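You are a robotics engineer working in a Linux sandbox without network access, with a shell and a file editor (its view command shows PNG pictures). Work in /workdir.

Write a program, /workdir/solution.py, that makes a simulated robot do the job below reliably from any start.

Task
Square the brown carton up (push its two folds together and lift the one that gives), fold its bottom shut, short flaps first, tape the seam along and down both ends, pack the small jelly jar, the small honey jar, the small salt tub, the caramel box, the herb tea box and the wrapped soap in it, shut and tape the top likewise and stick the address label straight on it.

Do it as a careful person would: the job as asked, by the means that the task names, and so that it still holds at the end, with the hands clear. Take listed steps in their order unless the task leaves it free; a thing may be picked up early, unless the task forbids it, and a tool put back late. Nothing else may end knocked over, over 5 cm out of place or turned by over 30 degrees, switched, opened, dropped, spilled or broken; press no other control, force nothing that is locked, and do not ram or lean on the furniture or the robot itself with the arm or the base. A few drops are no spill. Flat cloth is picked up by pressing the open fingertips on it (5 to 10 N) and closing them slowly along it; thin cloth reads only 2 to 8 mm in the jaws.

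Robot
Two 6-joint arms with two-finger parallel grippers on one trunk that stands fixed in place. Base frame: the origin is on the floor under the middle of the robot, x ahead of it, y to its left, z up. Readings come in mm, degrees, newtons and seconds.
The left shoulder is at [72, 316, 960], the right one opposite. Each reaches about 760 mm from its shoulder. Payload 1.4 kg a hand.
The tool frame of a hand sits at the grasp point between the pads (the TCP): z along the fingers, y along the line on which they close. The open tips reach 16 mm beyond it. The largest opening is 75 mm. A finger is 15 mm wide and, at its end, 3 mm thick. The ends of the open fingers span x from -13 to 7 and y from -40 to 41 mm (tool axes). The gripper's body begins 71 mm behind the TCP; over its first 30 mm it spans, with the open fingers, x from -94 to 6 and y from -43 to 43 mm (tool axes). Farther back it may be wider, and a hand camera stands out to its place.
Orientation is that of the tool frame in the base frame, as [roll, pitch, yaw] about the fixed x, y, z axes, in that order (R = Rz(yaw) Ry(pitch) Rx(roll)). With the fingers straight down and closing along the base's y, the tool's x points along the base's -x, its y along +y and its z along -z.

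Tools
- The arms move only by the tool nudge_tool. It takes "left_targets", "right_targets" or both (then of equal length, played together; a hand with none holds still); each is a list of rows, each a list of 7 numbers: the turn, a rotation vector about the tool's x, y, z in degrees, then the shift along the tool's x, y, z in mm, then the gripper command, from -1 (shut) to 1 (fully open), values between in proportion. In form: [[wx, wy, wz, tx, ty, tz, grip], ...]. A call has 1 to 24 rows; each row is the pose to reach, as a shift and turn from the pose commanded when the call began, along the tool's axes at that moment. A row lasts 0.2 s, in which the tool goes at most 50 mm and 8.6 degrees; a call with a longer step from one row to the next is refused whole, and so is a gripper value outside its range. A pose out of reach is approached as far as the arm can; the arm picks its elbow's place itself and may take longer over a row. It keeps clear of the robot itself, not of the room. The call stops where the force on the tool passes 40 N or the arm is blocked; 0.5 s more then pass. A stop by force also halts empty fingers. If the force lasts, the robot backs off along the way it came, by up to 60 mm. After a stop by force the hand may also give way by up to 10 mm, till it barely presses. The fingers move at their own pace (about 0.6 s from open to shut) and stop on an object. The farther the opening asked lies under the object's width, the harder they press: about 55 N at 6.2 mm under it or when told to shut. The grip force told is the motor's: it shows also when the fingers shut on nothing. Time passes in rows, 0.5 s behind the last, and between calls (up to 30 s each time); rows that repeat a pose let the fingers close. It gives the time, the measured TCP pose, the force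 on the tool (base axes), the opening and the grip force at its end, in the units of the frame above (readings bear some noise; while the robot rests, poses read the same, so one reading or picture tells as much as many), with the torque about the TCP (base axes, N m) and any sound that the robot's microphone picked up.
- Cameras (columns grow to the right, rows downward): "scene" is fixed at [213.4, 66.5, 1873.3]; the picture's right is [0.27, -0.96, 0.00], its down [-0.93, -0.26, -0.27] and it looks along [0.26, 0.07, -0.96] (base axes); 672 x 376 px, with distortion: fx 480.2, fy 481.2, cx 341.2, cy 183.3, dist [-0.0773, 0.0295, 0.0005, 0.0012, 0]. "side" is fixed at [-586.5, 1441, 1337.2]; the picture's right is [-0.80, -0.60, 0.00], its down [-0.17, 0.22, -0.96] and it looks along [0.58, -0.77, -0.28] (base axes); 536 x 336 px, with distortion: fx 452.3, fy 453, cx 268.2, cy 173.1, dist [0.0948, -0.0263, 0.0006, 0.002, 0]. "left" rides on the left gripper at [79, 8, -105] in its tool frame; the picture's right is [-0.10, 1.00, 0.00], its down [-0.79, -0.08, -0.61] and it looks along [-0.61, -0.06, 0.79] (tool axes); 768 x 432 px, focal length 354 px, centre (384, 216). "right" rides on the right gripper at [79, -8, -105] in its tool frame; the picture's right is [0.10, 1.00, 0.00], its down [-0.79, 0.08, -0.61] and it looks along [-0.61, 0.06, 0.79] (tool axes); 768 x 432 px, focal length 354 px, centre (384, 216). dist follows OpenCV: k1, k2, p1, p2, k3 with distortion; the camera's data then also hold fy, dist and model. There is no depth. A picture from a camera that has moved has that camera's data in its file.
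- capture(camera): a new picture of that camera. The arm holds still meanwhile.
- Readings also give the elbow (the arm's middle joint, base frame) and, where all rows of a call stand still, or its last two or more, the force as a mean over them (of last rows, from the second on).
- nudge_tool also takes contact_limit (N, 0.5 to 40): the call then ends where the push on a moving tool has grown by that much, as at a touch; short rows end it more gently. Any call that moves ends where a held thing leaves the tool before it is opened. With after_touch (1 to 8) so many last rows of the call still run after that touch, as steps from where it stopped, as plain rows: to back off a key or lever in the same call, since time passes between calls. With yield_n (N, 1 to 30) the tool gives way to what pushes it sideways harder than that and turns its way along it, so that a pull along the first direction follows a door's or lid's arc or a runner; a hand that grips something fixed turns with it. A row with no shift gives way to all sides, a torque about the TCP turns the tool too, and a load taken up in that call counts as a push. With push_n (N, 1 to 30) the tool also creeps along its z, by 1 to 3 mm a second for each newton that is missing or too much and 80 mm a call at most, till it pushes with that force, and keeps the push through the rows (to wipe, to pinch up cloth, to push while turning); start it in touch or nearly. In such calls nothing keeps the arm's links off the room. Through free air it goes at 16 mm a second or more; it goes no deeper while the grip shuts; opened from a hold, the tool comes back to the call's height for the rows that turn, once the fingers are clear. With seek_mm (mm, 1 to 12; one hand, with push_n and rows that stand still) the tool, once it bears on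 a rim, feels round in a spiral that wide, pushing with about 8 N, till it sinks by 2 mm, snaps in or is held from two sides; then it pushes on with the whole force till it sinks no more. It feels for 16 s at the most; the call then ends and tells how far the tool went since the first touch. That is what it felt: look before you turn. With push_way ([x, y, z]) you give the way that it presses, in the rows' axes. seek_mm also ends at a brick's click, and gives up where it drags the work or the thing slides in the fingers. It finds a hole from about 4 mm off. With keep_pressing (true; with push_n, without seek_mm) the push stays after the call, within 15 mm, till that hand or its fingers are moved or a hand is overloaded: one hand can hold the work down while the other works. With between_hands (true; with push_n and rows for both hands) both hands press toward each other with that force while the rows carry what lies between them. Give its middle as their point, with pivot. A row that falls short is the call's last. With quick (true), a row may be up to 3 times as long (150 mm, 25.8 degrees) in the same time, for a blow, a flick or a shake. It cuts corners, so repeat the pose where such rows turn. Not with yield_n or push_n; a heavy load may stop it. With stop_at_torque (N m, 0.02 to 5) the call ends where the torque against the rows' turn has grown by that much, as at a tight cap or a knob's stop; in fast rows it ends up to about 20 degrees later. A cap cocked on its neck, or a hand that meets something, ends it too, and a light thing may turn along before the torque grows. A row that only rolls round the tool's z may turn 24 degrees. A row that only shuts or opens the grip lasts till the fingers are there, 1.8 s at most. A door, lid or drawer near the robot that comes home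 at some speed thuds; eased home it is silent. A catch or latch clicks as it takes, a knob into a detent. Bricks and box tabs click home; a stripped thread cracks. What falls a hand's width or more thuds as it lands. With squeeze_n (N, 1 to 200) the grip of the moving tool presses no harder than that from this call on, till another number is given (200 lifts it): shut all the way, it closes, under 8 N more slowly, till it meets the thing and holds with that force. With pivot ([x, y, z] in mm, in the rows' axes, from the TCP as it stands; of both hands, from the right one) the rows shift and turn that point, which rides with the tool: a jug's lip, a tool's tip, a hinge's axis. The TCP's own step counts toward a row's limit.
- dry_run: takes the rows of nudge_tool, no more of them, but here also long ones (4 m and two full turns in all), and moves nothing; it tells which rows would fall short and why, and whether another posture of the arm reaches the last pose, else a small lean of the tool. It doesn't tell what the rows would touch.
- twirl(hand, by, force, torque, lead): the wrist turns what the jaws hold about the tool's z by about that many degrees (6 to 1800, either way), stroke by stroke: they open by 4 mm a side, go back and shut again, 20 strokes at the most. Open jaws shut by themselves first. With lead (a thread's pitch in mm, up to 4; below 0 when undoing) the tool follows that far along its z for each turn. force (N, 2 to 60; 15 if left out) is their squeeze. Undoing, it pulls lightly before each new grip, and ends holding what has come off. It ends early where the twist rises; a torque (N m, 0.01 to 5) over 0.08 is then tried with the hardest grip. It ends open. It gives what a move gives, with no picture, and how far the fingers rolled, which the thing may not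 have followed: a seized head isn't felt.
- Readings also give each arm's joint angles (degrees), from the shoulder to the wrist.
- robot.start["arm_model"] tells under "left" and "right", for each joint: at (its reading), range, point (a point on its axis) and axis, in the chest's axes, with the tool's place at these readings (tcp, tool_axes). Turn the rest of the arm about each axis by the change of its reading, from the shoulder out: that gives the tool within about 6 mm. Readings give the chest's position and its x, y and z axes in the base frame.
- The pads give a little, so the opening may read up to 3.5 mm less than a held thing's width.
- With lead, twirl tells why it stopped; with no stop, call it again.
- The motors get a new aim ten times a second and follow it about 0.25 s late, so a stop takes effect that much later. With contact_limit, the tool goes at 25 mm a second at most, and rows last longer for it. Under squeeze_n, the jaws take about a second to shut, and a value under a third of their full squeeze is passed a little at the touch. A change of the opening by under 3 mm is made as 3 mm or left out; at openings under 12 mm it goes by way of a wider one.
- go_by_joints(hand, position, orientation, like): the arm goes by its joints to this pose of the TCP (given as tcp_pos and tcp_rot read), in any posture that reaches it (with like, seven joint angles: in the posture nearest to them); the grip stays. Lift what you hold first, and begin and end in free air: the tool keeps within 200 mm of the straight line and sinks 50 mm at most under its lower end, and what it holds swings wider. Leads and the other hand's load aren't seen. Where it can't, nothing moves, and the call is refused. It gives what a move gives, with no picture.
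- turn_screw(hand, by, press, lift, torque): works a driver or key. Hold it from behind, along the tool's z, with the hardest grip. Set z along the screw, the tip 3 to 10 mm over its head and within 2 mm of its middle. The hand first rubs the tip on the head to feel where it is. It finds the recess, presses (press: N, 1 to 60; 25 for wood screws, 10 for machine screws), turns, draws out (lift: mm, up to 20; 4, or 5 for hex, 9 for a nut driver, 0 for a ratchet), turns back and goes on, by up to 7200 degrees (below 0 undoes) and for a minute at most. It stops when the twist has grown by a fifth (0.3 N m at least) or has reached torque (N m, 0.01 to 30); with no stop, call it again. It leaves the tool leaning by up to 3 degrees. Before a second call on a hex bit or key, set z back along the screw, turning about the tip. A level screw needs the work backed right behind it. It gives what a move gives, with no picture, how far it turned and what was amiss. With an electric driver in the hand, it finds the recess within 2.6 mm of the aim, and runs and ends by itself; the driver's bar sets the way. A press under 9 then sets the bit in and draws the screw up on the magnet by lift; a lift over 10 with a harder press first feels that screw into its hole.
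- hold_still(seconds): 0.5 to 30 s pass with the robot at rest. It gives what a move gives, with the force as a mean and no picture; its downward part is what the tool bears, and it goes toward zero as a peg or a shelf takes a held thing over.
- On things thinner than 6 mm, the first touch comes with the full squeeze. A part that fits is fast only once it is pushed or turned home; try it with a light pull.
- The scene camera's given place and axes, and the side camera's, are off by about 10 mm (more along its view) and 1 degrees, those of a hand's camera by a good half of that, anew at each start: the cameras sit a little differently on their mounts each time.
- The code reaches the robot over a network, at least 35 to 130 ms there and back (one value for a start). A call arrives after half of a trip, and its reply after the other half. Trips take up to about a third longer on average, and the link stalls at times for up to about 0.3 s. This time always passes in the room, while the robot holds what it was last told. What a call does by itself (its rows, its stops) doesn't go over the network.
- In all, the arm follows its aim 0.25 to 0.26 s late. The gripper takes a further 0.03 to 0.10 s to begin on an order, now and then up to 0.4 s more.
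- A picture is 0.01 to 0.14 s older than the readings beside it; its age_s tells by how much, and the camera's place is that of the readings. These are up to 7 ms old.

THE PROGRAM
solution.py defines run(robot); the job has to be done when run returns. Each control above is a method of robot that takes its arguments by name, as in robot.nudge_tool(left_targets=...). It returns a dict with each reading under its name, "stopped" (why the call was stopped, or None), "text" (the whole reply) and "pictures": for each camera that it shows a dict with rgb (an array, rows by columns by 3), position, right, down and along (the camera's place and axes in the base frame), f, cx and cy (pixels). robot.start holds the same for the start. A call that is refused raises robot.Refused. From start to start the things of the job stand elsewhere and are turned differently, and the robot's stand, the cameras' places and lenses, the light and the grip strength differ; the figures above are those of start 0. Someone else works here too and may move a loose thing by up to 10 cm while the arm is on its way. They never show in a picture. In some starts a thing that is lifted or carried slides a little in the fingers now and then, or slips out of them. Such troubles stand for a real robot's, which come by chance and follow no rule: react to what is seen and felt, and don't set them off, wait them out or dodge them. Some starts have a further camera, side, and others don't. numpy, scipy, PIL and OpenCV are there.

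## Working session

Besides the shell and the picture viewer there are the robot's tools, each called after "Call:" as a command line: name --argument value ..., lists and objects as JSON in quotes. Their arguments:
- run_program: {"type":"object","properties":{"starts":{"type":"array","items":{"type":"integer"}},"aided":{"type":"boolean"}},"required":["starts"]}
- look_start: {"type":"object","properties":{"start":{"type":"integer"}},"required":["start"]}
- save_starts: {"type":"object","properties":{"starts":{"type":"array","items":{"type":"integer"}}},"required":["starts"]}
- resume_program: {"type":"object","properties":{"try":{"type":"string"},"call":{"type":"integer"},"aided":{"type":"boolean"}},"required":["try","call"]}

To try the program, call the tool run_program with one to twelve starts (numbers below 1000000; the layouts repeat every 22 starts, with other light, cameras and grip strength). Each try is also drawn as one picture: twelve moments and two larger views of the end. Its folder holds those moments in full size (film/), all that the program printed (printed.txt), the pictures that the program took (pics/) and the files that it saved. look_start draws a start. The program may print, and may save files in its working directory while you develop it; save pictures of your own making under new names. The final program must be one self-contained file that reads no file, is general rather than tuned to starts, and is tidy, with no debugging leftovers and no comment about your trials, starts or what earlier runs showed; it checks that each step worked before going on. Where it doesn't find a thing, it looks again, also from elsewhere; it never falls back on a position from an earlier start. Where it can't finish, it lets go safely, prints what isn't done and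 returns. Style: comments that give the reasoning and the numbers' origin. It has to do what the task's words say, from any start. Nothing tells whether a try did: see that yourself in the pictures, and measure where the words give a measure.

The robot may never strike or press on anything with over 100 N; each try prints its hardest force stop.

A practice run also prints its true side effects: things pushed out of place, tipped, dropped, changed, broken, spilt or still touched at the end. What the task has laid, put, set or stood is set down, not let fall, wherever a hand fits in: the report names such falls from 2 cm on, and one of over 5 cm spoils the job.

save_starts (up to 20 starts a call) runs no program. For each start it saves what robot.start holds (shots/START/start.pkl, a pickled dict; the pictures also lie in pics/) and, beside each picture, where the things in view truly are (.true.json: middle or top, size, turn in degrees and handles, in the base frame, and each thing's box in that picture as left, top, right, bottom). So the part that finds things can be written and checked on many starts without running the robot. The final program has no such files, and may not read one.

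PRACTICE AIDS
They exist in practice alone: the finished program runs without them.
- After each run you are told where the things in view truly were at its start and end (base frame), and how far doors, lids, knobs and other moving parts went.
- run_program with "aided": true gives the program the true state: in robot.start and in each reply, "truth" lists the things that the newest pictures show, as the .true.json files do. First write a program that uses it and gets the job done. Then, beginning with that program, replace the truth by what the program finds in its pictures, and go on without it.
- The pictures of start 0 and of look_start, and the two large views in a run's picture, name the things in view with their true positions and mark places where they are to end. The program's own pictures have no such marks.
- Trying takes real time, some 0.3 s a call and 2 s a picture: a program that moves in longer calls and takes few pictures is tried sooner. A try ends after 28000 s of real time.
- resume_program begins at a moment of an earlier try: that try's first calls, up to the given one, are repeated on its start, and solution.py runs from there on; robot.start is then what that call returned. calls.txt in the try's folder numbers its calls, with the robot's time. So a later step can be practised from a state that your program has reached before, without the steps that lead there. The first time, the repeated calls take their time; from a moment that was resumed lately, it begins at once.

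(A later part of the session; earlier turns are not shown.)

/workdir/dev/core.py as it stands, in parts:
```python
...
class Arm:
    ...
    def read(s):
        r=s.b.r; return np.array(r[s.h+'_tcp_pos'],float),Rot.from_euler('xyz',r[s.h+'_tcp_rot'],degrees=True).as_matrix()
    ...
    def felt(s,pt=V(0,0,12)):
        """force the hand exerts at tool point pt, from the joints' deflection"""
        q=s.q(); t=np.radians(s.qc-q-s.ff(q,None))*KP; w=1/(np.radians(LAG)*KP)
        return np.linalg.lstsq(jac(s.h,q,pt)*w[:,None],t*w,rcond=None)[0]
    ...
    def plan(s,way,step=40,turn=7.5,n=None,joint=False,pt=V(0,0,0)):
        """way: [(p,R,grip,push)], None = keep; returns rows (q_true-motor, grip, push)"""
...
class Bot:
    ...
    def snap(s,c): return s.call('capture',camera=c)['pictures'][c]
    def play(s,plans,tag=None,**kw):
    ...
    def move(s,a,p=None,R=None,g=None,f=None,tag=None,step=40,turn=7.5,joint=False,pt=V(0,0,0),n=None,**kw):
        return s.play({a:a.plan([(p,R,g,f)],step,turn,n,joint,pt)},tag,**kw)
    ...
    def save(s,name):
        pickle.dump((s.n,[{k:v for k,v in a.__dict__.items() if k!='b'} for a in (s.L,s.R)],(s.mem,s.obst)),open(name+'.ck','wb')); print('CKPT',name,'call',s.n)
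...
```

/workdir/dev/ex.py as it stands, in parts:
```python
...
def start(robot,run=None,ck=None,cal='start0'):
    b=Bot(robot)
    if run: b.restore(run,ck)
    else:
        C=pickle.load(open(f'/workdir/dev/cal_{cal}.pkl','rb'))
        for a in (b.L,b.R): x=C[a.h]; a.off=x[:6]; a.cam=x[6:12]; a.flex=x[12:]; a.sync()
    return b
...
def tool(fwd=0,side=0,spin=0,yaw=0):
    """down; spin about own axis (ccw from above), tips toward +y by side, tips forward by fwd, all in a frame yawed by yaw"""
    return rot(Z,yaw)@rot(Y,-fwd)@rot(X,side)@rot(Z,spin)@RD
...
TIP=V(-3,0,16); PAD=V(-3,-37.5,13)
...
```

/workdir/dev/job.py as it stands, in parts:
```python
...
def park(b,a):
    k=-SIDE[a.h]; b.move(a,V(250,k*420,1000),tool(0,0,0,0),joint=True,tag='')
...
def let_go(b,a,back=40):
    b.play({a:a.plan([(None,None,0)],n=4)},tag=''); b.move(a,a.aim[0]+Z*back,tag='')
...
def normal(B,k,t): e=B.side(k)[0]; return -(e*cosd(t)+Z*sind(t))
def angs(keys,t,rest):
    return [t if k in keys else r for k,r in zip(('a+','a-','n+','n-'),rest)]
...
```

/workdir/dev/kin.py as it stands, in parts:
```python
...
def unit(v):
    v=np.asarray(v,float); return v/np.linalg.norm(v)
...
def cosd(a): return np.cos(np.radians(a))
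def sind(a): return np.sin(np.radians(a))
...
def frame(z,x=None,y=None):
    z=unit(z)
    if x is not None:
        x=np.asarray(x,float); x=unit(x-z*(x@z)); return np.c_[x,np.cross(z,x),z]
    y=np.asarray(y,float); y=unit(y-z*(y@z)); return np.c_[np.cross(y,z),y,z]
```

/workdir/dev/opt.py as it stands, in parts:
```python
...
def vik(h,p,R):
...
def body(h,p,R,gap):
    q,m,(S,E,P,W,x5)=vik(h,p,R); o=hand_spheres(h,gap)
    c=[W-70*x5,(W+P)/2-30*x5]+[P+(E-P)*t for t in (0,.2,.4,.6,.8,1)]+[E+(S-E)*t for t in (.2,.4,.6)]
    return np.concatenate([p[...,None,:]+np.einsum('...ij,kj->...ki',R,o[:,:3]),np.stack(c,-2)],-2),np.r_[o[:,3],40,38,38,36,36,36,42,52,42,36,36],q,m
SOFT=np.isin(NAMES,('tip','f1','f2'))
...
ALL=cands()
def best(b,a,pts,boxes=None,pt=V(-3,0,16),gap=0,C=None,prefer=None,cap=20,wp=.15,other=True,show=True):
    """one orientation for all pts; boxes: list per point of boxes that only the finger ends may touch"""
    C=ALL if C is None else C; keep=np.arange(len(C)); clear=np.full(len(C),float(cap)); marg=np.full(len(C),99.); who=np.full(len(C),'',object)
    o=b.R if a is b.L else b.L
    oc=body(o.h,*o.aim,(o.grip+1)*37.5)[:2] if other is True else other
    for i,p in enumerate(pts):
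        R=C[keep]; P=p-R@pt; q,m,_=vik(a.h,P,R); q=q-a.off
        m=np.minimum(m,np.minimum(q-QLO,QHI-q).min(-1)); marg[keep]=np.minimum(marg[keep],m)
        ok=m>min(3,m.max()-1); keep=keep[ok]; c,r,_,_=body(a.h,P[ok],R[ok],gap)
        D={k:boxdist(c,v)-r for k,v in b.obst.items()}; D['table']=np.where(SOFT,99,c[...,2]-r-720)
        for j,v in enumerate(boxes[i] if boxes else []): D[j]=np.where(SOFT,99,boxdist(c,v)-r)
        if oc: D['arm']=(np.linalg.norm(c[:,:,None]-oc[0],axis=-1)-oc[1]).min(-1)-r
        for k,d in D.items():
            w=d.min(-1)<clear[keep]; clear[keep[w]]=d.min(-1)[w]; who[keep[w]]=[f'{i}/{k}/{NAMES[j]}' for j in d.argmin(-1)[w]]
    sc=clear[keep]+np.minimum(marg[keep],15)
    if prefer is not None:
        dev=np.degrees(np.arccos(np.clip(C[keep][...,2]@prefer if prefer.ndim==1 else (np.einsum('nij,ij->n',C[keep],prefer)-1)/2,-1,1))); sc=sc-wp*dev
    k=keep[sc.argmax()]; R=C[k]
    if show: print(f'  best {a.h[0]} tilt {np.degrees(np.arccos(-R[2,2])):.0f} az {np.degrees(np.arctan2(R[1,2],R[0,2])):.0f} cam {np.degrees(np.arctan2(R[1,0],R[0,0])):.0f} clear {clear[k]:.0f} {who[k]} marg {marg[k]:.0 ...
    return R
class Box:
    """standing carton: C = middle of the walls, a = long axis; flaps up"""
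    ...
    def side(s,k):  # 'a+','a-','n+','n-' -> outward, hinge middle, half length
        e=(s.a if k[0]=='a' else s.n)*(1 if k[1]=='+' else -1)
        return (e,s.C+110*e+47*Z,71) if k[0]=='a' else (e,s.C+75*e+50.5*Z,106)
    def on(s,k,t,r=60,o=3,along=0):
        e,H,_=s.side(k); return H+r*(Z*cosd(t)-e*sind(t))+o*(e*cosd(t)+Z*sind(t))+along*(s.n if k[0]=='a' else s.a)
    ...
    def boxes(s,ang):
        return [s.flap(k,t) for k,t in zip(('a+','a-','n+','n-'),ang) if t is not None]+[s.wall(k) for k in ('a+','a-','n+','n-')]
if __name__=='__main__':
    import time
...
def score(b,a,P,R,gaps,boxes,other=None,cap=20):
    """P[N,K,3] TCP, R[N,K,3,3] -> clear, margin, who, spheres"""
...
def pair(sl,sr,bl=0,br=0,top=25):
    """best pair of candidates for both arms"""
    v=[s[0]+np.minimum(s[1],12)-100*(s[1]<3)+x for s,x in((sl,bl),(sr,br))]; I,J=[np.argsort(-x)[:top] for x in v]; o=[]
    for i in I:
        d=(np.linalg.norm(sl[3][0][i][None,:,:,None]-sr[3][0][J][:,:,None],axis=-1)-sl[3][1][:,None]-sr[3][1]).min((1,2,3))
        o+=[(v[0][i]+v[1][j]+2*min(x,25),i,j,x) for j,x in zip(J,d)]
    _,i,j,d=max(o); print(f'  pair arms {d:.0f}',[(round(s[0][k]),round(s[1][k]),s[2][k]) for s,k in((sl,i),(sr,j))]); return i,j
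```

View /workdir/v/a.png

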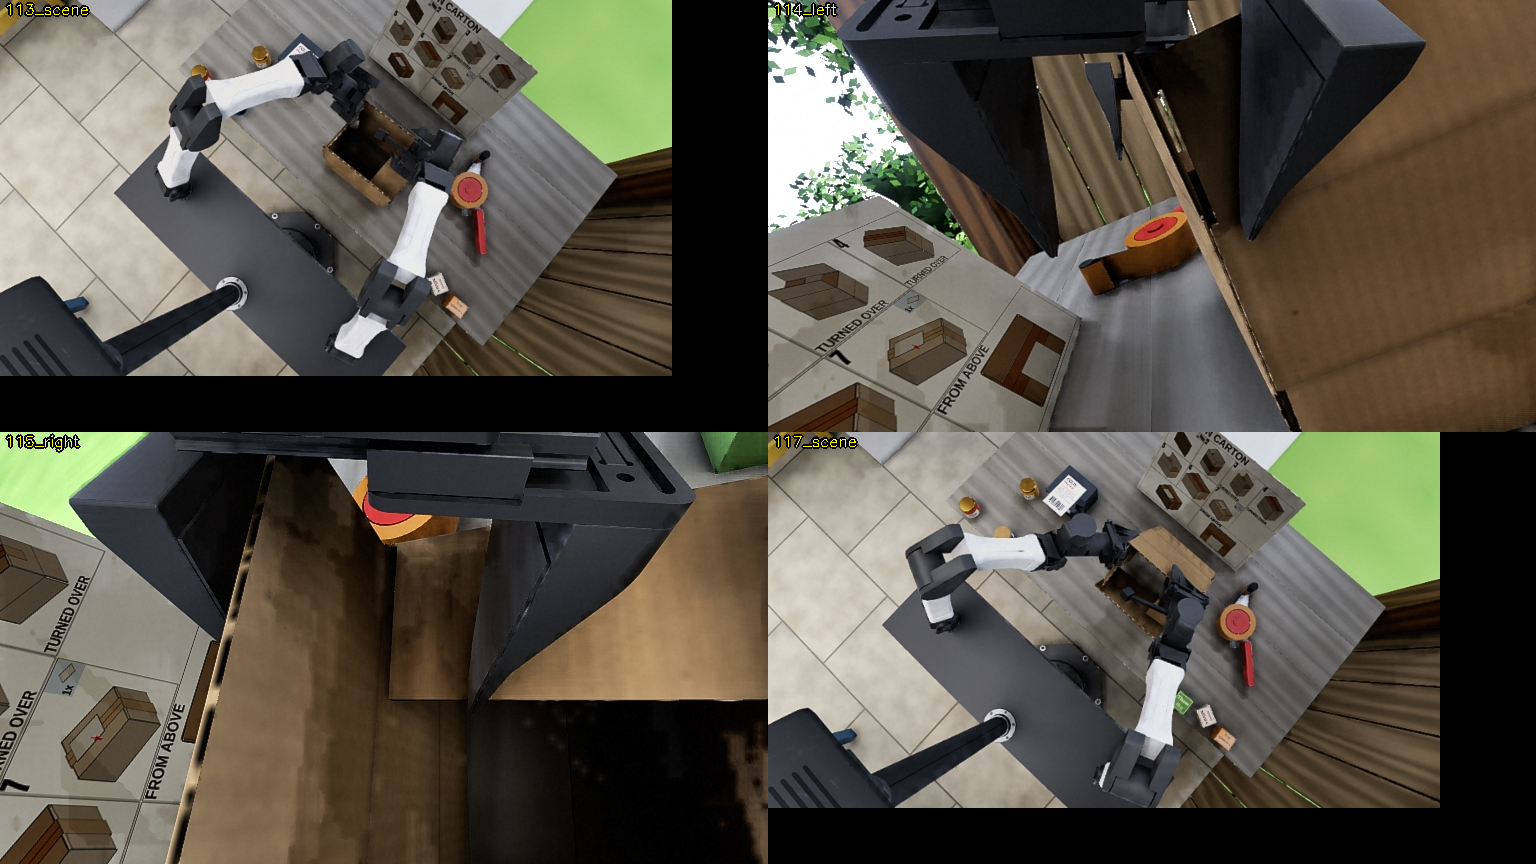

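```bash
cd /workdir
cat > dev/flaps.py <<'E'
from job import *
ETIP=V(-10,0,16); EDGE=unit(V(-90,0,-50)-ETIP); KEYS=('a+','a-','n+','n-')
TAU={'a':.27,'n':.4}
def plough_geo(B,k,t,R,al=0,s=25):
    """R[...,3,3] -> fingertip position, force on the flap"""
    e,H,_=B.side(k); w=B.n if k[0]=='a' else B.a
    m=R@EDGE; ph=np.arctan2(-m@e,m[...,2]); t=np.radians(t); f=np.maximum(ph,t)[...,None]
    u=Z*np.cos(t)-e*np.sin(t); tip=H+76*u+2*(e*np.cos(t)+Z*np.sin(t))+np.asarray(al)[...,None]*w
    p=tip-s*(Z*np.cos(f)-e*np.sin(f)); r=np.where(f>t,.076*np.cos(f-t),(76-s)/1000)
    return p,-(e*np.cos(f)+Z*np.sin(f))*TAU[k[0]]/r
def describe(R): return f'tilt {np.degrees(np.arccos(-R[2,2])):.0f} az {np.degrees(np.arctan2(R[1,2],R[0,2])):.0f} cam {np.degrees(np.arctan2(R[1,0],R[0,0])):.0f}'
def other(b,a):
    o=b.R if a is b.L else b.L
    return body(o.h,*o.aim,(o.grip+1)*37.5)[:2] if hasattr(o,'aim') else None
def plan_plough(b,a,B,k,top,rest,als=(0,),want=56,oc=True):
    e=B.side(k)[0]; m=ALL@EDGE; ph=np.degrees(np.arctan2(-m@e,m[:,2])); pr=np.hypot(m@e,m[:,2])
    ok=(abs(ph-want)<14)&(pr>.75); C=np.repeat(ALL[ok],len(als),0); al=np.tile(als,ok.sum()); ph=np.repeat(ph[ok],len(als)); pr=np.repeat(pr[ok],len(als))
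    t0=rest[KEYS.index(k)]; ts=(t0,t0,(t0+top)/2,top)
    P=np.stack([plough_geo(B,k,t,C,al)[0]-C@ETIP+Z*30*(i==0) for i,t in enumerate(ts)],1)
    cl,mg,who,_=score(b,a,P,np.repeat(C[:,None],4,1),[0]*4,[B.boxes(angs((k,),None,rest))]*4,other(b,a) if oc else None)
    v=cl+np.minimum(mg,12)-100*(mg<3)-.5*abs(ph-want)+30*pr-.05*abs(al); i=v.argmax()
    print(f'  plough {a.h[0]} {k} {describe(C[i])} al {al[i]} ph {ph[i]:.0f} pr {pr[i]:.2f} clear {cl[i]:.0f} {who[i]} marg {mg[i]:.0f}')
    return C[i],al[i]
def astride(B,kl,end,th,be,sg):
    e=B.side(kl)[0]; i=-B.side(end)[0]
    return frame((e*sind(th)-Z*cosd(th))*cosd(be)+i*sind(be),y=sg*(e*cosd(th)+Z*sind(th)))
def plan_twist(b,a,o,B,kl,end,T1=55,d=40):
    far='a+' if end=='a-' else 'a-'; e=B.side(kl)[0]; oe,H,_=B.side(end)
    C=[(be,sg) for be in range(-20,60,10) for sg in(1,-1)]; P=[];Rs=[]
    for be,sg in C:
        R0=astride(B,kl,end,10,be,sg); R1=astride(B,kl,end,T1,be,sg); p0=H-oe*d+e*55; p1=H-oe*d+e*70
        P.append([p0+Z*85-R0@V(-3,-sg*21,16),p0-R0@V(-3,-sg*21,16),p1-R1@V(-3,-sg*4,16)]); Rs.append([R0,R0,R1])
    bx=[B.boxes(angs((kl,),None,(92,92,0,0)))]*3
    S=score(b,a,np.array(P),np.array(Rs),[40,40,4],bx)
    als=(0,-20,-40); C2=np.repeat(ALL,3,0); al=np.tile(als,len(ALL))
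    P2=(B.on(far,92,50,2)+al[:,None]*e-C2@TIP)
    m=vik(o.h,P2,C2)[1]>3; C2=C2[m]; al=al[m]; P2=P2[m]
    S2=score(b,o,np.repeat(P2[:,None],3,1),np.repeat(C2[:,None],3,1),[0]*3,[B.boxes(angs((kl,),t,(None,92,0,0))) for t in(0,0,T1)])
    i,j=pair(S,S2,0,10*-C2[:,2,2],top=60); print('   twist',a.h,kl,C[i],describe(C2[j]),al[j]); return C[i],C2[j],al[j]
def fake():
    class F: pass
    b=F(); b.obst={'mount':(V(42,0,872),V(140,430,38),np.eye(3))}
    for h in SIDE: a=F(); a.h=h; a.off=0; setattr(b,h[0].upper(),a)
    return b
if __name__=='__main__':
    b=fake()
    for C,A in((V(428,0,847),33),(V(430,0,847),15),(V(490,0,847),30),(V(490,-60,847),15),(V(490,0,777),30)):
        print(C,A); B=Box(C,A)
        plan_plough(b,b.R,B,'a-',115,(0,0,0,0),(-30,0,30))
        plan_plough(b,b.L,B,'a+',95,(0,60,0,0),(-40,-20,0))
        for kl in('n+','n-'): plan_twist(b,b.R,b.L,B,kl,'a-')
        plan_plough(b,b.L,B,'n+',92,(90,90,25,0),(-50,0,50),62)
        plan_plough(b,b.R,B,'n-',92,(90,90,90,0),(-50,0,50),62)
E
cd dev; time python3 flaps.py; cat ../runs/031_start17/printed.txt | tail -8
```

```text
[428.   0. 847.] 33
  plough r a- tilt 20 az 112 cam -150 al 30 ph 49 pr 0.97 clear 20  marg 12
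  plough l a+ tilt 30 az -45 cam 45 al -40 ph 56 pr 0.99 clear 15 3/0/plate marg 13
  pair arms 31 [(4, 39, '2/1/root'), (11, 15, '2/1/root')]
   twist right n+ (40, 1) tilt 20 az -90 cam 43 -40
  pair arms 44 [(4, 34, '2/1/root'), (14, 19, '2/2/root')]
   twist right n- (40, -1) tilt 10 az 0 cam 120 -40
  plough l n+ tilt 30 az 23 cam 119 al 0 ph 50 pr 0.93 clear 20  marg 17
  plough r n- tilt 20 az 0 cam -62 al 0 ph 62 pr 0.99 clear 20  marg 19
[430.   0. 847.] 15
  plough r a- tilt 20 az 112 cam -165 al 30 ph 55 pr 0.98 clear 20  marg 12
  plough l a+ tilt 30 az -45 cam 45 al -20 ph 56 pr 0.99 clear 7 3/0/plate marg 15
  pair arms 29 [(4, 35, '2/1/root'), (2, 17, '0/1/rod')]
   twist right n+ (40, 1) tilt 40 az -90 cam 109 -40
  pair arms 48 [(3, 24, '2/2/m5'), (15, 17, '0/1/plate')]
   twist right n- (40, -1) tilt 10 az -22 cam 105 -40
  plough l n+ tilt 20 az 0 cam 90 al 0 ph 49 pr 0.91 clear 20 3/2/plate marg 21
  plough r n- tilt 30 az 0 cam -77 al 0 ph 62 pr 0.96 clear 20  marg 36
[490.   0. 847.] 30
  plough r a- tilt 10 az 68 cam -150 al 0 ph 43 pr 1.00 clear 18 3/2/plate marg 10
  plough l a+ tilt 40 az -22 cam 85 al -20 ph 45 pr 0.96 clear 11 3/0/plate marg 16
  pair arms 45 [(4, 47, '2/1/root'), (2, 15, '2/1/root')]
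   twist right n+ (40, 1) tilt 40 az -67 cam 122 -40
  pair arms 25 [(4, 36, '2/1/root'), (12, 15, '2/2/f3')]
   twist right n- (40, -1) tilt 20 az -22 cam 103 -20
  plough l n+ tilt 40 az 23 cam 118 al 0 ph 52 pr 0.90 clear 20 3/2/plate marg 25
  plough r n- tilt 30 az 0 cam -77 al 0 ph 63 pr 1.00 clear 20  marg 27
[490. -60. 847.] 15
  plough r a- tilt 20 az 90 cam -166 al 30 ph 47 pr 0.98 clear 20  marg 17
  plough l a+ tilt 50 az -45 cam 65 al -20 ph 45 pr 0.99 clear 1 3/1/m6 marg 14
  pair arms 33 [(4, 40, '2/1/root'), (-8, 12, '2/1/f3')]
   twist right n+ (40, 1) tilt 40 az -67 cam 122 0
  pair arms 24 [(4, 28, '2/1/root'), (11, 12, '2/2/root')]
   twist right n- (40, -1) tilt 30 az -22 cam 101 -20
  plough l n+ tilt 30 az 0 cam 90 al 0 ph 50 pr 0.86 clear 20  marg 21
  plough r n- tilt 20 az -22 cam -77 al 0 ph 64 pr 0.99 clear 20  marg 12
[490.   0. 777.] 30
  plough r a- tilt 0 az 0 cam -150 al 0 ph 50 pr 1.00 clear 20  marg 12
  plough l a+ tilt 30 az -45 cam 45 al -20 ph 56 pr 0.99 clear 11 3/1/plate marg 10
  pair arms 30 [(1, 34, '2/1/root'), (8, 10, '2/1/plate')]
   twist right n+ (50, 1) tilt 20 az -67 cam 44 -40
  pair arms 52 [(4, 36, '2/1/root'), (15, 24, '0/1/plate')]
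   twist right n- (40, -1) tilt 20 az -45 cam 119 -20
  plough l n+ tilt 40 az 23 cam 118 al 0 ph 52 pr 0.90 clear 20 3/2/plate marg 40
  plough r n- tilt 20 az 0 cam -62 al 0 ph 62 pr 0.99 clear 20  marg 28
#97 150 l p[448 41 851] err[-12 -16 27] 4deg felt[ 2.7 1.3 -5.3] gap 0.0
      c [395, 9, 849] yaw -179.0 tilt 91; cin [396, -69, 892] yaw -179.0 tilt None; bb=-0 fb=-6 rb=2 ft=0 lt=-1 lw=120 rw=120
  LIMIT left -3 [25.5 56.6 35.4 87.7 85.  69.8]
  LIMIT left -7 [24.5 60.3 27.  92.5 85.1 68.8]
  LIMIT left -14 [23.4 65.9 15.1 98.9 85.1 67.8]
  LIMIT left -19 [22.3 65.9 15.1 99.  85.1 66.7]
  LIMIT left -28 [20.1 66.3 15.1 98.8 85.2 64.4]
      c [393, 12, 850] yaw -177.0 tilt 91; cin [397, -66, 892] yaw -177.0 tilt None; bb=-0 fb=-2 lb=1 rb=2 lt=-1 lw=119 rw=119
real	0m6.811s
user	0m5.222s
sys	0m0.239s
```

```bash
cd /workdir; python3 - <<'E'
import re
s=open('dev/flaps.py').read()
new='''
def plough(b,a,B,k,top,rest,als=(0,),want=56,log=(),pre=None):
    T,al=pre or plan_plough(b,a,B,k,top,rest,als,want); t0=rest[KEYS.index(k)]
    p=plough_geo(B,k,t0,T,al)[0]
    b.play({a:a.plan([(p+Z*35,T,-1,0*X)],pt=ETIP,joint=True)},tag='')
    ts=[t0]+[t for t in log if t0<t<top]+[top]
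    for i,(u,v) in enumerate(zip(ts,ts[1:])):
        way=[(p+Z*5,)] if i==0 else []
        for t in np.linspace(u,v,int((v-u)/12)+2)[1:]:
            q,f=plough_geo(B,k,t,T,al); way.append((q,None,None,f*min(1,.5+(t-t0)/60)))
        b.play({a:a.plan(way,pt=ETIP,step=20)},tag=f'plough {v}'); st(b)
    return T,al
def lift(b,a,B,k,T,al,t1=45):
    p=plough_geo(B,k,t1,T,al)[0]
    b.play({a:a.plan([(p+Z*10,None,None,0*X),(p+Z*60,)],pt=ETIP,step=25)},tag='')
def twist(b,a,B,kl,end,be,sg,T1=55,d=40):
    e=B.side(kl)[0]; oe,H,_=B.side(end); R0=astride(B,kl,end,10,be,sg); p0=H-oe*d+e*55; p1=H-oe*d+e*70
    pt=V(-3,-sg*21,16)
    b.move(a,p0+Z*110,R0,40/37.5-1,joint=True,pt=pt,tag='')
    b.play({a:a.plan([(p0+Z*45,),(p0,None,None,-Z*4)],pt=pt,step=20)},tag='astride'); st(b); b.snap(a.h)
    for U in((.17,.33,.5),(.67,.83,1)):
        pl=[]
        for u in U:
            gap=40*(1-u); pl+=a.plan([(p0+(p1-p0)*min(1,1.3*u),astride(B,kl,end,10+(T1-10)*u,be,sg),gap/37.5-1,-Z*4)],pt=V(-3,-sg*(max(gap,4)/2+1.5),16),n=1)
        b.play({a:pl},tag='twist'); st(b)
'''
s=s.replace("def fake():",new.lstrip('\n')+"def fake():")
open('dev/flaps.py','w').write(s)
E
cat > solution.py <<'E'
import sys; sys.path.insert(0,'/workdir/dev')
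from flaps import *
def run(robot):
    b=start(robot,'031_start17','sq'); L,R=b.L,b.R
    let_go(b,R); park(b,L); B=box(b)
    T,al=plough(b,R,B,'a-',115,(0,0,0,0),(0,),log=(25,50,80)); lift(b,R,B,'a-',T,al)
    b.move(R,V(300,-200,1020),tool(20),joint=True,tag=''); st(b); B=box(b)
    T,al=plough(b,L,B,'a+',95,(0,60,0,0),(-20,0),log=(25,50)); b.save('short')
E
```

```text
(no output)
```

Call:
resume_program --try "runs/031_start17" --call 72 --aided true

```text
start 17: the program ran to its end; ended at 147 s after 24 calls; force stops 0; side effects: parcel left bottom is still touched; picture: runs/039_start17/film.png
truly, at the start (base frame, mm): brown carton middle [485.0, 75.0, 722.0], turned -90.0 degrees; small jelly jar middle [433.0, 266.0, 751.0], turned -35.0 degrees; brown carton inside top [440.0, 75.0, 798.0], turned -90.0 degrees; small honey jar middle [507.0, 452.0, 751.0], turned -70.0 degrees; small salt tub middle [341.0, 399.0, 750.0], turned 109.0 degrees; caramel box middle [333.0, -496.0, 750.0], turned 93.0 degrees; herb tea box middle [327.0, -334.0, 752.0], turned -88.0 degrees; wrapped soap middle [347.0, -421.0, 737.0], turned 63.0 degrees; address label middle [555.0, 335.0, 795.0], turned -90.0 degrees; brown carton back bottom flap middle [396.0, -75.0, 731.0], turned to 0.0 degrees (shut 90.0, open 0.0); brown carton left bottom flap middle [400.0, 110.0, 728.0], turned to 0.0 degrees (shut 90.0, open 0.0); brown carton front bottom flap middle [396.0, 75.0, 722.0], turned to 0.0 degrees (shut 90.0, open 0.0); brown carton back wall middle [485.0, -75.0, 731.0], turned to 178.0 degrees (shut 90.0, open 0.0); brown carton left wall middle [485.0, 110.0, 728.0], turned to 2.0 degrees (shut 90.0, open 0.0); label feeder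 middle [581.0, 335.0, 757.0], turned -90.0 degrees; brown carton back top flap middle [574.0, -75.0, 731.0], turned to 0.0 degrees (shut 90.0, open 0.0)
truly, at the end (base frame, mm): brown carton middle [465.0, 104.0, 846.0], turned -147.0 degrees; small jelly jar middle [335.0, 551.0, 751.0], turned -34.0 degrees; brown carton inside top [506.0, 39.0, 891.0], turned -147.0 degrees; small honey jar middle [507.0, 452.0, 751.0], turned -70.0 degrees; small salt tub middle [341.0, 399.0, 750.0], turned 109.0 degrees; caramel box middle [333.0, -496.0, 750.0], turned 93.0 degrees; herb tea box middle [327.0, -334.0, 752.0], turned -88.0 degrees; wrapped soap middle [347.0, -421.0, 737.0], turned 63.0 degrees; address label middle [555.0, 335.0, 795.0], turned -90.0 degrees; brown carton left bottom flap middle [569.0, 82.0, 915.0], turned to 54.5 degrees (shut 90.0, open 0.0); brown carton left wall middle [596.0, 97.0, 846.0], turned to 85.8 degrees (shut 90.0, open 0.0); brown carton back bottom flap middle [539.0, -31.0, 935.0], turned to -0.8 degrees (shut 90.0, open 0.0); brown carton front bottom flap middle [464.0, 105.0, 935.0], turned to -1.7 degrees (shut 90.0, open 0.0); brown carton back wall middle [539.0, -31.0, 846.0], turned to 94.2 degrees (shut 90.0, open 0.0); brown carton left top flap middle [596.0, 97.0, 762.0], turned to -0.0 degrees (shut 90.0, open 0.0); brown carton back top flap middle [538.0, -30.0, 758.0], turned to 1.8 degrees (shut 90.0, open 0.0)
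truly, parts that move: brown carton back bottom flap turns from 90 (shut) to 0 (open) degrees: 0 at the start, -1 to 0 on the way, -0.8 at the end; brown carton left bottom flap turns from 90 (shut) to 0 (open) degrees: 0 at the start, 0 to 54.5 on the way, 54.5 at the end; brown carton front bottom flap turns from 90 (shut) to 0 (open) degrees: 0 at the start, -1.7 to 1 on the way, -1.7 at the end; brown carton back wall turns from 90 (shut) to 0 (open) degrees: 178 at the start, 90.5 to 178 on the way, 94.2 at the end; brown carton left wall turns from 90 (shut) to 0 (open) degrees: 2 at the start, 2 to 85.8 on the way, 85.8 at the end; brown carton back top flap turns from 90 (shut) to 0 (open) degrees: 0 at the start, 0 to 1.8 on the way, 1.8 at the end; brown carton right bottom flap turns from 90 (shut) to 0 (open) degrees: -1.2 at the start, -1.2 to 13.3 on the way, 1.3 at the end; brown carton right wall turns from 90 (shut) to 0 (open) degrees: 89.5 at the start, 82.2 to 89.5 on the way, 82.2 at the end
     box [438.   9. 846.] 35.0 89.5
  plough r a- tilt 10 az 0 cam -150 al 0 ph 42 pr 1.00 clear 20 3/1/plate marg 8
#78 plough 25 r p[358 -44 958] err[ 9 7 -0] 3deg felt[ 0.7 0 -2 ] gap 0.0
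      c [424, 88, 846] yaw -145.0 tilt 90; cin [468, 25, 891] yaw -145.0 tilt None; bb=-1 fb=1 lb=-0 rb=3 rt=0 bw=94 rw=86
#80 plough 50 r p[382 -25 935] err[14 12 -6] 4deg felt[ 0.7 0.1 -1.4] gap 0.0
      c [463, 111, 846] yaw -146.0 tilt 90; cin [506, 47, 891] yaw -146.0 tilt None; bb=-1 fb=1 rb=2 ft=0 rt=0 bw=94 rw=86
#82 plough 80 r p[384 -26 915] err[ 6 4 -3] 2deg felt[ 0.2 -0.3 -5.6] gap 0.0
      c [483, 120, 846] yaw -146.0 tilt 90; cin [526, 57, 891] yaw -146.0 tilt None; bb=-1 fb=1 rb=2 bt=1 rt=0 bw=96 rw=84
#84 plough 115 r p[382 -26 900] err[ 7 6 13] 3deg felt[ -1.5 -2 -10.4] gap 0.0
      c [483, 121, 846] yaw -146.0 tilt 90; cin [526, 57, 891] yaw -146.0 tilt None; bb=-1 fb=1 rb=13 bt=1 rt=0 bw=96 rw=84
      c [487, 122, 846] yaw -146.0 tilt 90; cin [530, 58, 891] yaw -146.0 tilt None; bb=-1 fb=1 rb=1 rt=0 bw=98 rw=82
     box [520.  55. 846.] 34.0 82.2
  plough l a+ tilt 40 az -22 cam 85 al -20 ph 46 pr 0.97 clear 11 3/0/plate marg 18
#91 plough 25 l p[605 101 966] err[ 2 -6 11] 2deg felt[-1.7 -0.7 -3 ] gap 0.0
      c [473, 111, 846] yaw -147.0 tilt 90; cin [515, 47, 891] yaw -147.0 tilt None; bb=-1 fb=1 lb=10 rb=1 lt=-0 bw=98 lw=82
#93 plough 50 l p[580 78 951] err[ -3 -14 14] 3deg felt[-0.5 -0.8 -6.1] gap 0.0
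      c [468, 102, 846] yaw -147.0 tilt 90; cin [511, 38, 891] yaw -147.0 tilt None; bb=-1 fb=-0 lb=36 rb=1 lt=-0 bw=94 lw=86
#95 plough 95 l p[580 83 919] err[ 9 -1 19] 4deg felt[ 1.6 -0.5 -8.5] gap 0.0
      c [465, 104, 846] yaw -147.0 tilt 90; cin [506, 39, 891] yaw -147.0 tilt None; bb=-1 fb=-2 lb=54 bt=2 lt=-0 bw=94 lw=86
CKPT short call 96
```

```bash
cd /workdir
python3 - <<'E'
s=open('/workdir/dev/flaps.py').read()
new='''
def G(gap): return gap/37.5-1
def face(B,k,t,r,al=0,tau=None):
    return B.on(k,t,r,2,al),normal(B,k,t)*(tau or TAU[k[0]])/(r/1000)
def where(a,B,k,pt):
    e,H,_=B.side(k); v=a.p+a.R@pt-H; return V(-v@e,v[2],np.degrees(np.arctan2(-v@e,v[2])),np.hypot(v@e,v[2])).round()
def shorts(b,B,top=100):
    L,R=b.L,b.R; hz=V(1,1,0)
    T,al=plan_plough(b,L,B,'a+',top,(0,0,0,0),(-20,0),50)
    P=lambda t:plough_geo(B,'a+',t,T,al)
    b.play({L:L.plan([(P(0)[0]+Z*35,T,-1,0*X)],pt=ETIP,joint=True)+L.plan([(P(0)[0]+Z*5,T,-1)],pt=ETIP,n=1)},tag='')
    for t in(15,30):
        p,f=P(t); b.play({L:L.plan([(p,None,None,f)],pt=ETIP,n=3),R:R.plan([(None,None,None,-f*hz*.6)],n=3)},tag=''); print('  L',where(L,B,'a+',ETIP),L.felt(ETIP),R.felt()); st(b)
    sg=np.sign(R.aim[1][:,1]@-B.a); pad=V(-3,sg*15,16); p0=R.aim[0]+R.aim[1]@V(-3,sg*2,16); ar=(p0-B.C)@B.n; r=p0[2]-B.side('a-')[1][2]; print('  pad r',r,ar,describe(R.aim[1]))
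    b.play({R:R.plan([(p0,None,G(30))],pt=pad,n=3)},tag='')
    for ts in(((10,30),(20,30),(30,30)),((40,40),(50,50),(60,60)),((72,72),(84,84),(top,top))):
        b.play({R:R.plan([(face(B,'a-',u,52,ar)[0],None,None,face(B,'a-',u,52)[1]*min(1,.5+u/60)) for u,_ in ts],pt=pad,n=1),
                L:L.plan([(P(v)[0],None,None,P(v)[1]) for _,v in ts],pt=ETIP,n=1)},tag='')
        print('  L',where(L,B,'a+',ETIP),L.felt(ETIP),'R',where(R,B,'a-',pad),R.felt(pad)); st(b)
    b.save('short')
    b.play({R:R.plan([(face(B,'a-',45,55,ar)[0],None,None,0*X),(face(B,'a-',45,55,ar)[0]+Z*70,)],pt=pad,step=25),L:L.plan([(P(45)[0],None,None,0*X),(P(45)[0]+Z*70,)],pt=ETIP,step=25)},tag=''); st(b)
    b.save('shortup')
'''
s=s.replace("def fake():",new.lstrip('\n')+"def fake():")
open('/workdir/dev/flaps.py','w').write(s)
E
cat > solution.py <<'E'
import sys; sys.path.insert(0,'/workdir/dev')
from flaps import *
def run(robot):
    b=start(robot,'031_start17','sq'); L,R=b.L,b.R
    b.move(L,V(400,300,1020),tool(20),joint=True,tag=''); B=box(b)
    shorts(b,B)
E
```

```text
(no output)
```

Call:
resume_program --try "runs/031_start17" --call 72 --aided true

```text
start 17: the program crashed; ended at 133 s after 14 calls; force stops 0; side effects: parcel left bottom is still touched; parcel right bottom is still touched; parcel back bottom is still touched; picture: runs/040_start17/film.png
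truly, at the start (base frame, mm): brown carton middle [485.0, 75.0, 722.0], turned -90.0 degrees; small jelly jar middle [433.0, 266.0, 751.0], turned -35.0 degrees; brown carton inside top [440.0, 75.0, 798.0], turned -90.0 degrees; small honey jar middle [507.0, 452.0, 751.0], turned -70.0 degrees; small salt tub middle [341.0, 399.0, 750.0], turned 109.0 degrees; caramel box middle [333.0, -496.0, 750.0], turned 93.0 degrees; herb tea box middle [327.0, -334.0, 752.0], turned -88.0 degrees; wrapped soap middle [347.0, -421.0, 737.0], turned 63.0 degrees; address label middle [555.0, 335.0, 795.0], turned -90.0 degrees; brown carton back bottom flap middle [396.0, -75.0, 731.0], turned to 0.0 degrees (shut 90.0, open 0.0); brown carton left bottom flap middle [400.0, 110.0, 728.0], turned to 0.0 degrees (shut 90.0, open 0.0); brown carton front bottom flap middle [396.0, 75.0, 722.0], turned to 0.0 degrees (shut 90.0, open 0.0); brown carton back wall middle [485.0, -75.0, 731.0], turned to 178.0 degrees (shut 90.0, open 0.0); brown carton left wall middle [485.0, 110.0, 728.0], turned to 2.0 degrees (shut 90.0, open 0.0); label feeder middle [581.0, 335.0, 757.0], turned -90.0 degrees; brown carton back top flap middle [574.0, -75.0, 731.0], turned to 0.0 degrees (shut 90.0, open 0.0)
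truly, at the end (base frame, mm): brown carton middle [392.0, 69.0, 846.0], turned -144.0 degrees; small jelly jar middle [335.0, 551.0, 751.0], turned -34.0 degrees; brown carton inside top [437.0, 7.0, 891.0], turned -144.0 degrees; small honey jar middle [507.0, 452.0, 751.0], turned -70.0 degrees; small salt tub middle [341.0, 399.0, 750.0], turned 109.0 degrees; caramel box middle [333.0, -496.0, 750.0], turned 93.0 degrees; herb tea box middle [327.0, -334.0, 752.0], turned -88.0 degrees; wrapped soap middle [347.0, -421.0, 737.0], turned 63.0 degrees; address label middle [555.0, 335.0, 795.0], turned -90.0 degrees; brown carton left bottom flap middle [503.0, 53.0, 911.0], turned to 63.0 degrees (shut 90.0, open 0.0); brown carton right bottom flap middle [355.0, -52.0, 931.0], turned to 12.5 degrees (shut 90.0, open 0.0); brown carton back bottom flap middle [487.0, -53.0, 935.0], turned to -0.6 degrees (shut 90.0, open 0.0); brown carton left wall middle [530.0, 74.0, 846.0], turned to 91.9 degrees (shut 90.0, open 0.0); brown carton front bottom flap middle [393.0, 68.0, 935.0], turned to 1.0 degrees (shut 90.0, open 0.0); brown carton back wall middle [486.0, -53.0, 846.0], turned to 88.1 degrees (shut 90.0, open 0.0); brown carton right wall middle [349.0, -58.0, 846.0], turned to 91.9 degrees (shut 90.0, open 0.0)
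truly, parts that move: brown carton back bottom flap turns from 90 (shut) to 0 (open) degrees: 0 at the start, -1 to 0 on the way, -0.6 at the end; brown carton left bottom flap turns from 90 (shut) to 0 (open) degrees: 0 at the start, 0 to 63 on the way, 63 at the end; brown carton front bottom flap turns from 90 (shut) to 0 (open) degrees: 0 at the start, 0 to 1 on the way, 1 at the end; brown carton back wall turns from 90 (shut) to 0 (open) degrees: 178 at the start, 85.1 to 178 on the way, 88.1 at the end; brown carton left wall turns from 90 (shut) to 0 (open) degrees: 2 at the start, 2 to 94.9 on the way, 91.9 at the end; brown carton back top flap turns from 90 (shut) to 0 (open) degrees: 0 at the start, 0 to 0 on the way, 0 at the end; brown carton right bottom flap turns from 90 (shut) to 0 (open) degrees: -1.2 at the start, -1.2 to 12.9 on the way, 12.5 at the end; brown carton right wall turns from 90 (shut) to 0 (open) degrees: 89.5 at the start, 89.5 to 94.9 on the way, 91.9 at the end
     box [428.   2. 849.] 33.0 89.5
  plough l a+ tilt 40 az -22 cam 85 al -20 ph 46 pr 0.97 clear 16 3/1/rod marg 43
  L [ 1. 63.  1. 63.] [-2.6 -1.1 -2.3] [ 0.9  2.  -2.6]
      c [387, 65, 849] yaw -147.0 tilt 91; cin [430, 0, 892] yaw -147.0 tilt None; bb=-1 fb=1 lb=13 rb=-1 bw=90 lw=90 rw=90
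  L [19. 56. 19. 60.] [-1.8 -1.3 -2.7] [ 0.7  2.1 -2.7]
      c [387, 64, 848] yaw -147.0 tilt 91; cin [430, 0, 892] yaw -147.0 tilt None; bb=-1 fb=1 lb=28 rb=-1 bw=90 lw=90 rw=90
  pad r 48.64359353944894 -15.892255110607655 tilt 30 az 125 cam 125
  L [20. 53. 21. 57.] [-1.9 -1.4 -2.4] R [27. 55. 26. 61.] [ 2.8  3.2 -4.4]
      c [389, 65, 846] yaw -145.0 tilt 90; cin [433, 3, 891] yaw -145.0 tilt None; bb=-0 fb=1 lb=36 rb=13 bw=87 lw=93 rw=93
  CLEAR 82 {'arms': (-1.0, ['root', 'root'])}
  SHORT 83 left  row 2 (row 2: the arm would meet the other arm; short by 5.0 mm and 1.0 degrees)
  L [39. 32. 51. 51.] [0. 0. 0.] R [32. 56. 30. 64.] [ 2.6  5.5 -9.8]
      c [392, 69, 846] yaw -144.0 tilt 90; cin [437, 7, 891] yaw -144.0 tilt None; bb=-1 fb=1 lb=63 rb=12 bw=88 lw=92 rw=92
  CLEAR 84 {'arms': (-4.0, ['root', 'root'])}
  SHORT 85 left  row 1 (row 1: the arm would meet the other arm; short by 35.0 mm and 5.0 degrees)
  SHORT 85 right row 1 (row 1: the arm would meet the other arm; short by 6.0 mm and 1.0 degrees)
  L [39. 32. 51. 51.] [0. 0. 0.] R [32. 56. 30. 64.] [0. 0. 0.]
      c [392, 69, 846] yaw -144.0 tilt 90; cin [437, 7, 891] yaw -144.0 tilt None; bb=-1 fb=1 lb=63 rb=12 bw=88 lw=92 rw=92
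CKPT short call 86
  LIMIT right -9 [ 19.8  42.5  47.3 101.7  59.7  73.3]
Traceback (most recent call last):
  File "solution.py", line 6, in run
    shorts(b,B)
    ~~~~~~^^^^^
  File "/workdir/dev/flaps.py", line 83, in shorts
    b.play({R:R.plan([(face(B,'a-',45,55,ar)[0],None,None,0*X),(face(B,'a-',45,55,ar)[0]+Z*70,)],pt=pad,step=25),L:L.plan([(P(45)[0],None,None,0*X),(P(45)[0]+Z*70,)],pt=ETIP,step=25)},tag=''); st(b)
              ~~~~~~^^^^^^^^^^^^^^^^^^^^^^^^^^^^^^^^^^^^^^^^^^^^^^^^^^^^^^^^^^^^^^^^^^^^^^^^^^^^^^^^^^^^^^^^^^^^
  File "/workdir/dev/core.py", line 69, in plan
    if m<0 and i==k: print('  LIMIT',s.h,round(m),q); assert m>-8
                                                             ^^^^
AssertionError
```

```bash
cd /workdir; cat > dev/fl2.py <<'E'
from flaps import *
def lean_in(B,k,R,sides=(1,-1)):
    """angle from the vertical of the hand's inner outline"""
    e=B.side(k)[0]; M=np.array([(x,y*w,-66) for x in(-80,2) for y in sides for w in(0,26)],float)
    m=np.einsum('...ij,kj->...ki',R,M); return np.degrees(np.arctan2(-m@e,m[...,2]).max(-1))
def push_pt(B,k,t,ph,al=0,s=20):
    e,H,_=B.side(k); w=B.n if k[0]=='a' else B.a; f=np.maximum(ph,t)[...,None]
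    p=B.on(k,t,76,4)+np.asarray(al)[...,None]*w-s*(Z*cosd(f)-e*sind(f)); r=np.where(f>t,.076*cosd(f-t),(76-s)/1000)
    return p,-(e*cosd(f)+Z*sind(f))*TAU[k[0]]/r
def inner(sg,gap): return V(-3,-sg*(max(gap,4)/2+1.5),16)
def twist_way(B,kl,be,sg,u,T1=57,d=45):
    e=B.side(kl)[0]; oe,H,_=B.side('a-'); gap=40*(1-u)
    return H-oe*d+e*(55+15*min(1,1.3*u))-Z*2,astride(B,kl,'a-',8+(T1-8)*u,be,sg),gap
def plan_short(b,B,kl='n-',top=96):
    e=B.side(kl)[0]; al=12*(e@B.n); C=[(be,sg) for be in(20,30,40,50) for sg in(1,-1)]; P=[];Rs=[]; ts=(0,0,50,top)
    for be,sg in C:
        R0=astride(B,kl,'a-',0,be,sg); ph=lean_in(B,'a-',R0,(-sg,)); p,R1,g=twist_way(B,kl,be,sg,1)
        P.append([push_pt(B,'a-',t,ph,al)[0]+Z*35*(i==0)-R0@inner(sg,75) for i,t in enumerate(ts)]+[p-R1@inner(sg,0)]); Rs.append([R0]*4+[R1])
    SR=score(b,b.R,np.array(P),np.array(Rs),[75]*4+[4],[B.boxes(angs((kl,'a-'),None,(t,0,0,0))) for t in ts+(top,)])
    als=(-20,0,20); C2=np.repeat(ALL,3,0); a2=np.tile(als,len(ALL)); ph=lean_in(B,'a+',C2)
    P2=np.stack([push_pt(B,'a+',t,ph,a2)[0]+Z*35*(i==0)-C2@TIP for i,t in enumerate(ts+(top,))],1)
    m=(vik('left',P2[:,0],C2)[1]>3)&(ph>5)&(ph<65); C2,a2,ph,P2=C2[m],a2[m],ph[m],P2[m]
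    SL=score(b,b.L,P2,np.repeat(C2[:,None],5,1),[0]*5,[B.boxes(angs((kl,),t,(None,u,0,0))) for t,u in zip((0,0,0,0,57),ts+(top,))])
    j,i=pair(SL,SR,.15*np.minimum(ph,45)-.1*abs(a2),-.2*np.array(C)[:,0],top=150); print('   short',kl,C[i],describe(C2[j]),a2[j],ph[j].round()); return C[i],al,C2[j],a2[j]
def shorts(b,B,kl='n-',top=96):
    L,R=b.L,b.R; (be,sg),ar,T,al=plan_short(b,B,kl,top); R0=astride(B,kl,'a-',0,be,sg); b.mem['tw']=kl,be,sg,T,al
    A=[(L,'a+',T,al,TIP,-1,lean_in(B,'a+',T)),(R,'a-',R0,ar,inner(sg,75),1,lean_in(B,'a-',R0,(-sg,)))]
    b.play({a:a.plan([(push_pt(B,k,0,ph,l)[0]+Z*35+B.side(k)[0]*12,T,g,0*X)],pt=pt,joint=True) for a,k,T,l,pt,g,ph in A},tag='')
    b.play({a:a.plan([(push_pt(B,k,0,ph,l)[0]+B.side(k)[0]*12,)],pt=pt,n=2) for a,k,T,l,pt,g,ph in A},tag='')
    for ts in((0,10,20,30),(40,50,60),(72,84,top)):
        b.play({a:a.plan([(push_pt(B,k,t,ph,l)[0],None,None,push_pt(B,k,t,ph,l)[1]*min(1,.5+t/20)) for t in ts],pt=pt,n=1) for a,k,T,l,pt,g,ph in A},tag='')
        print('  ',*[(where(a,B,k,pt),a.felt(pt)) for a,k,T,l,pt,g,ph in A]); st(b)
    b.save('short')
def twist(b,B):
    R=b.R; kl,be,sg,T,al=b.mem['tw']
    for U in((0,0,0),(.17,.33,.5),(.67,.83,1)):
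        pl=[]
        for u in U:
            p,R1,gap=twist_way(B,kl,be,sg,u); pl+=R.plan([(p,R1,G(gap),-Z*5)],pt=inner(sg,gap),n=1)
        if U[0]==0: pl=[(q,G(75-35*(i+1)/3),f,w) for i,(q,g,f,w) in enumerate(R.plan([(p,R1,G(40),-Z*5)],pt=inner(sg,40),n=3))]
        b.play({R:pl},tag='twist'); st(b)
    b.save('twisted')
if __name__=='__main__':
    b=fake()
    for C,A in((V(428,0,847),33),(V(430,0,847),15),(V(490,0,847),30),(V(490,-60,847),15),(V(490,0,777),30)):
        print(C,A); B=Box(C,A)
        for kl in('n-','n+'): plan_short(b,B,kl)
E
cd dev; python3 fl2.py
```

```text
[428.   0. 847.] 33
  pair arms 26 [(5, 13, '4/2/f3'), (1, 32, '4/3/plate')]
   short n- (40, -1) tilt 30 az -45 cam 118 0 32.0
  pair arms 27 [(-5, 13, '4/1/f3'), (1, 39, '4/3/plate')]
   short n+ (40, 1) tilt 30 az -45 cam 118 0 32.0
[430.   0. 847.] 15
  pair arms 23 [(5, 22, '3/1/plate'), (1, 23, '4/3/plate')]
   short n- (40, -1) tilt 40 az -45 cam 116 0 46.0
  pair arms 29 [(-8, 29, '3/1/plate'), (1, 35, '4/3/plate')]
   short n+ (40, 1) tilt 50 az -67 cam 101 0 40.0
[490.   0. 847.] 30
  pair arms 42 [(1, 19, '4/2/f3'), (1, 35, '4/3/plate')]
   short n- (40, -1) tilt 50 az -45 cam 158 -20 39.0
  pair arms 34 [(-12, 28, '3/1/plate'), (1, 45, '4/3/plate')]
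   short n+ (40, 1) tilt 50 az -45 cam 135 0 43.0
[490. -60. 847.] 15
  pair arms 34 [(-5, 19, '3/1/m6'), (-2, 30, '4/3/root')]
   short n- (50, -1) tilt 60 az -45 cam 135 -20 59.0
  pair arms 34 [(-14, 14, '2/1/root'), (1, 40, '4/3/plate')]
   short n+ (40, 1) tilt 60 az -67 cam 98 20 49.0
[490.   0. 777.] 30
  pair arms 25 [(3, 27, '3/1/plate'), (1, 35, '4/3/plate')]
   short n- (40, -1) tilt 40 az -22 cam 148 0 46.0
  pair arms 38 [(-7, 21, '4/1/f3'), (1, 45, '4/3/plate')]
   short n+ (40, 1) tilt 40 az -45 cam 154 0 33.0
```

```bash
cd /workdir; cat > solution.py <<'E'
import sys; sys.path.insert(0,'/workdir/dev')
from fl2 import *
def run(robot):
    b=start(robot,'031_start17','sq'); L,R=b.L,b.R
    b.play({R:R.plan([(None,None,0)],n=3)},tag='')
    b.play({R:R.plan([(R.aim[0]+V(15,0,40),tool(15)@R.aim[1].T@R.aim[1]@tool().T@R.aim[1])]),L:L.plan([(V(400,300,1020),tool(20))],joint=True)},tag=''); B=box(b)
    shorts(b,B); b.snap('right'); twist(b,B); b.snap('right')
E
```

```text
(no output)
```

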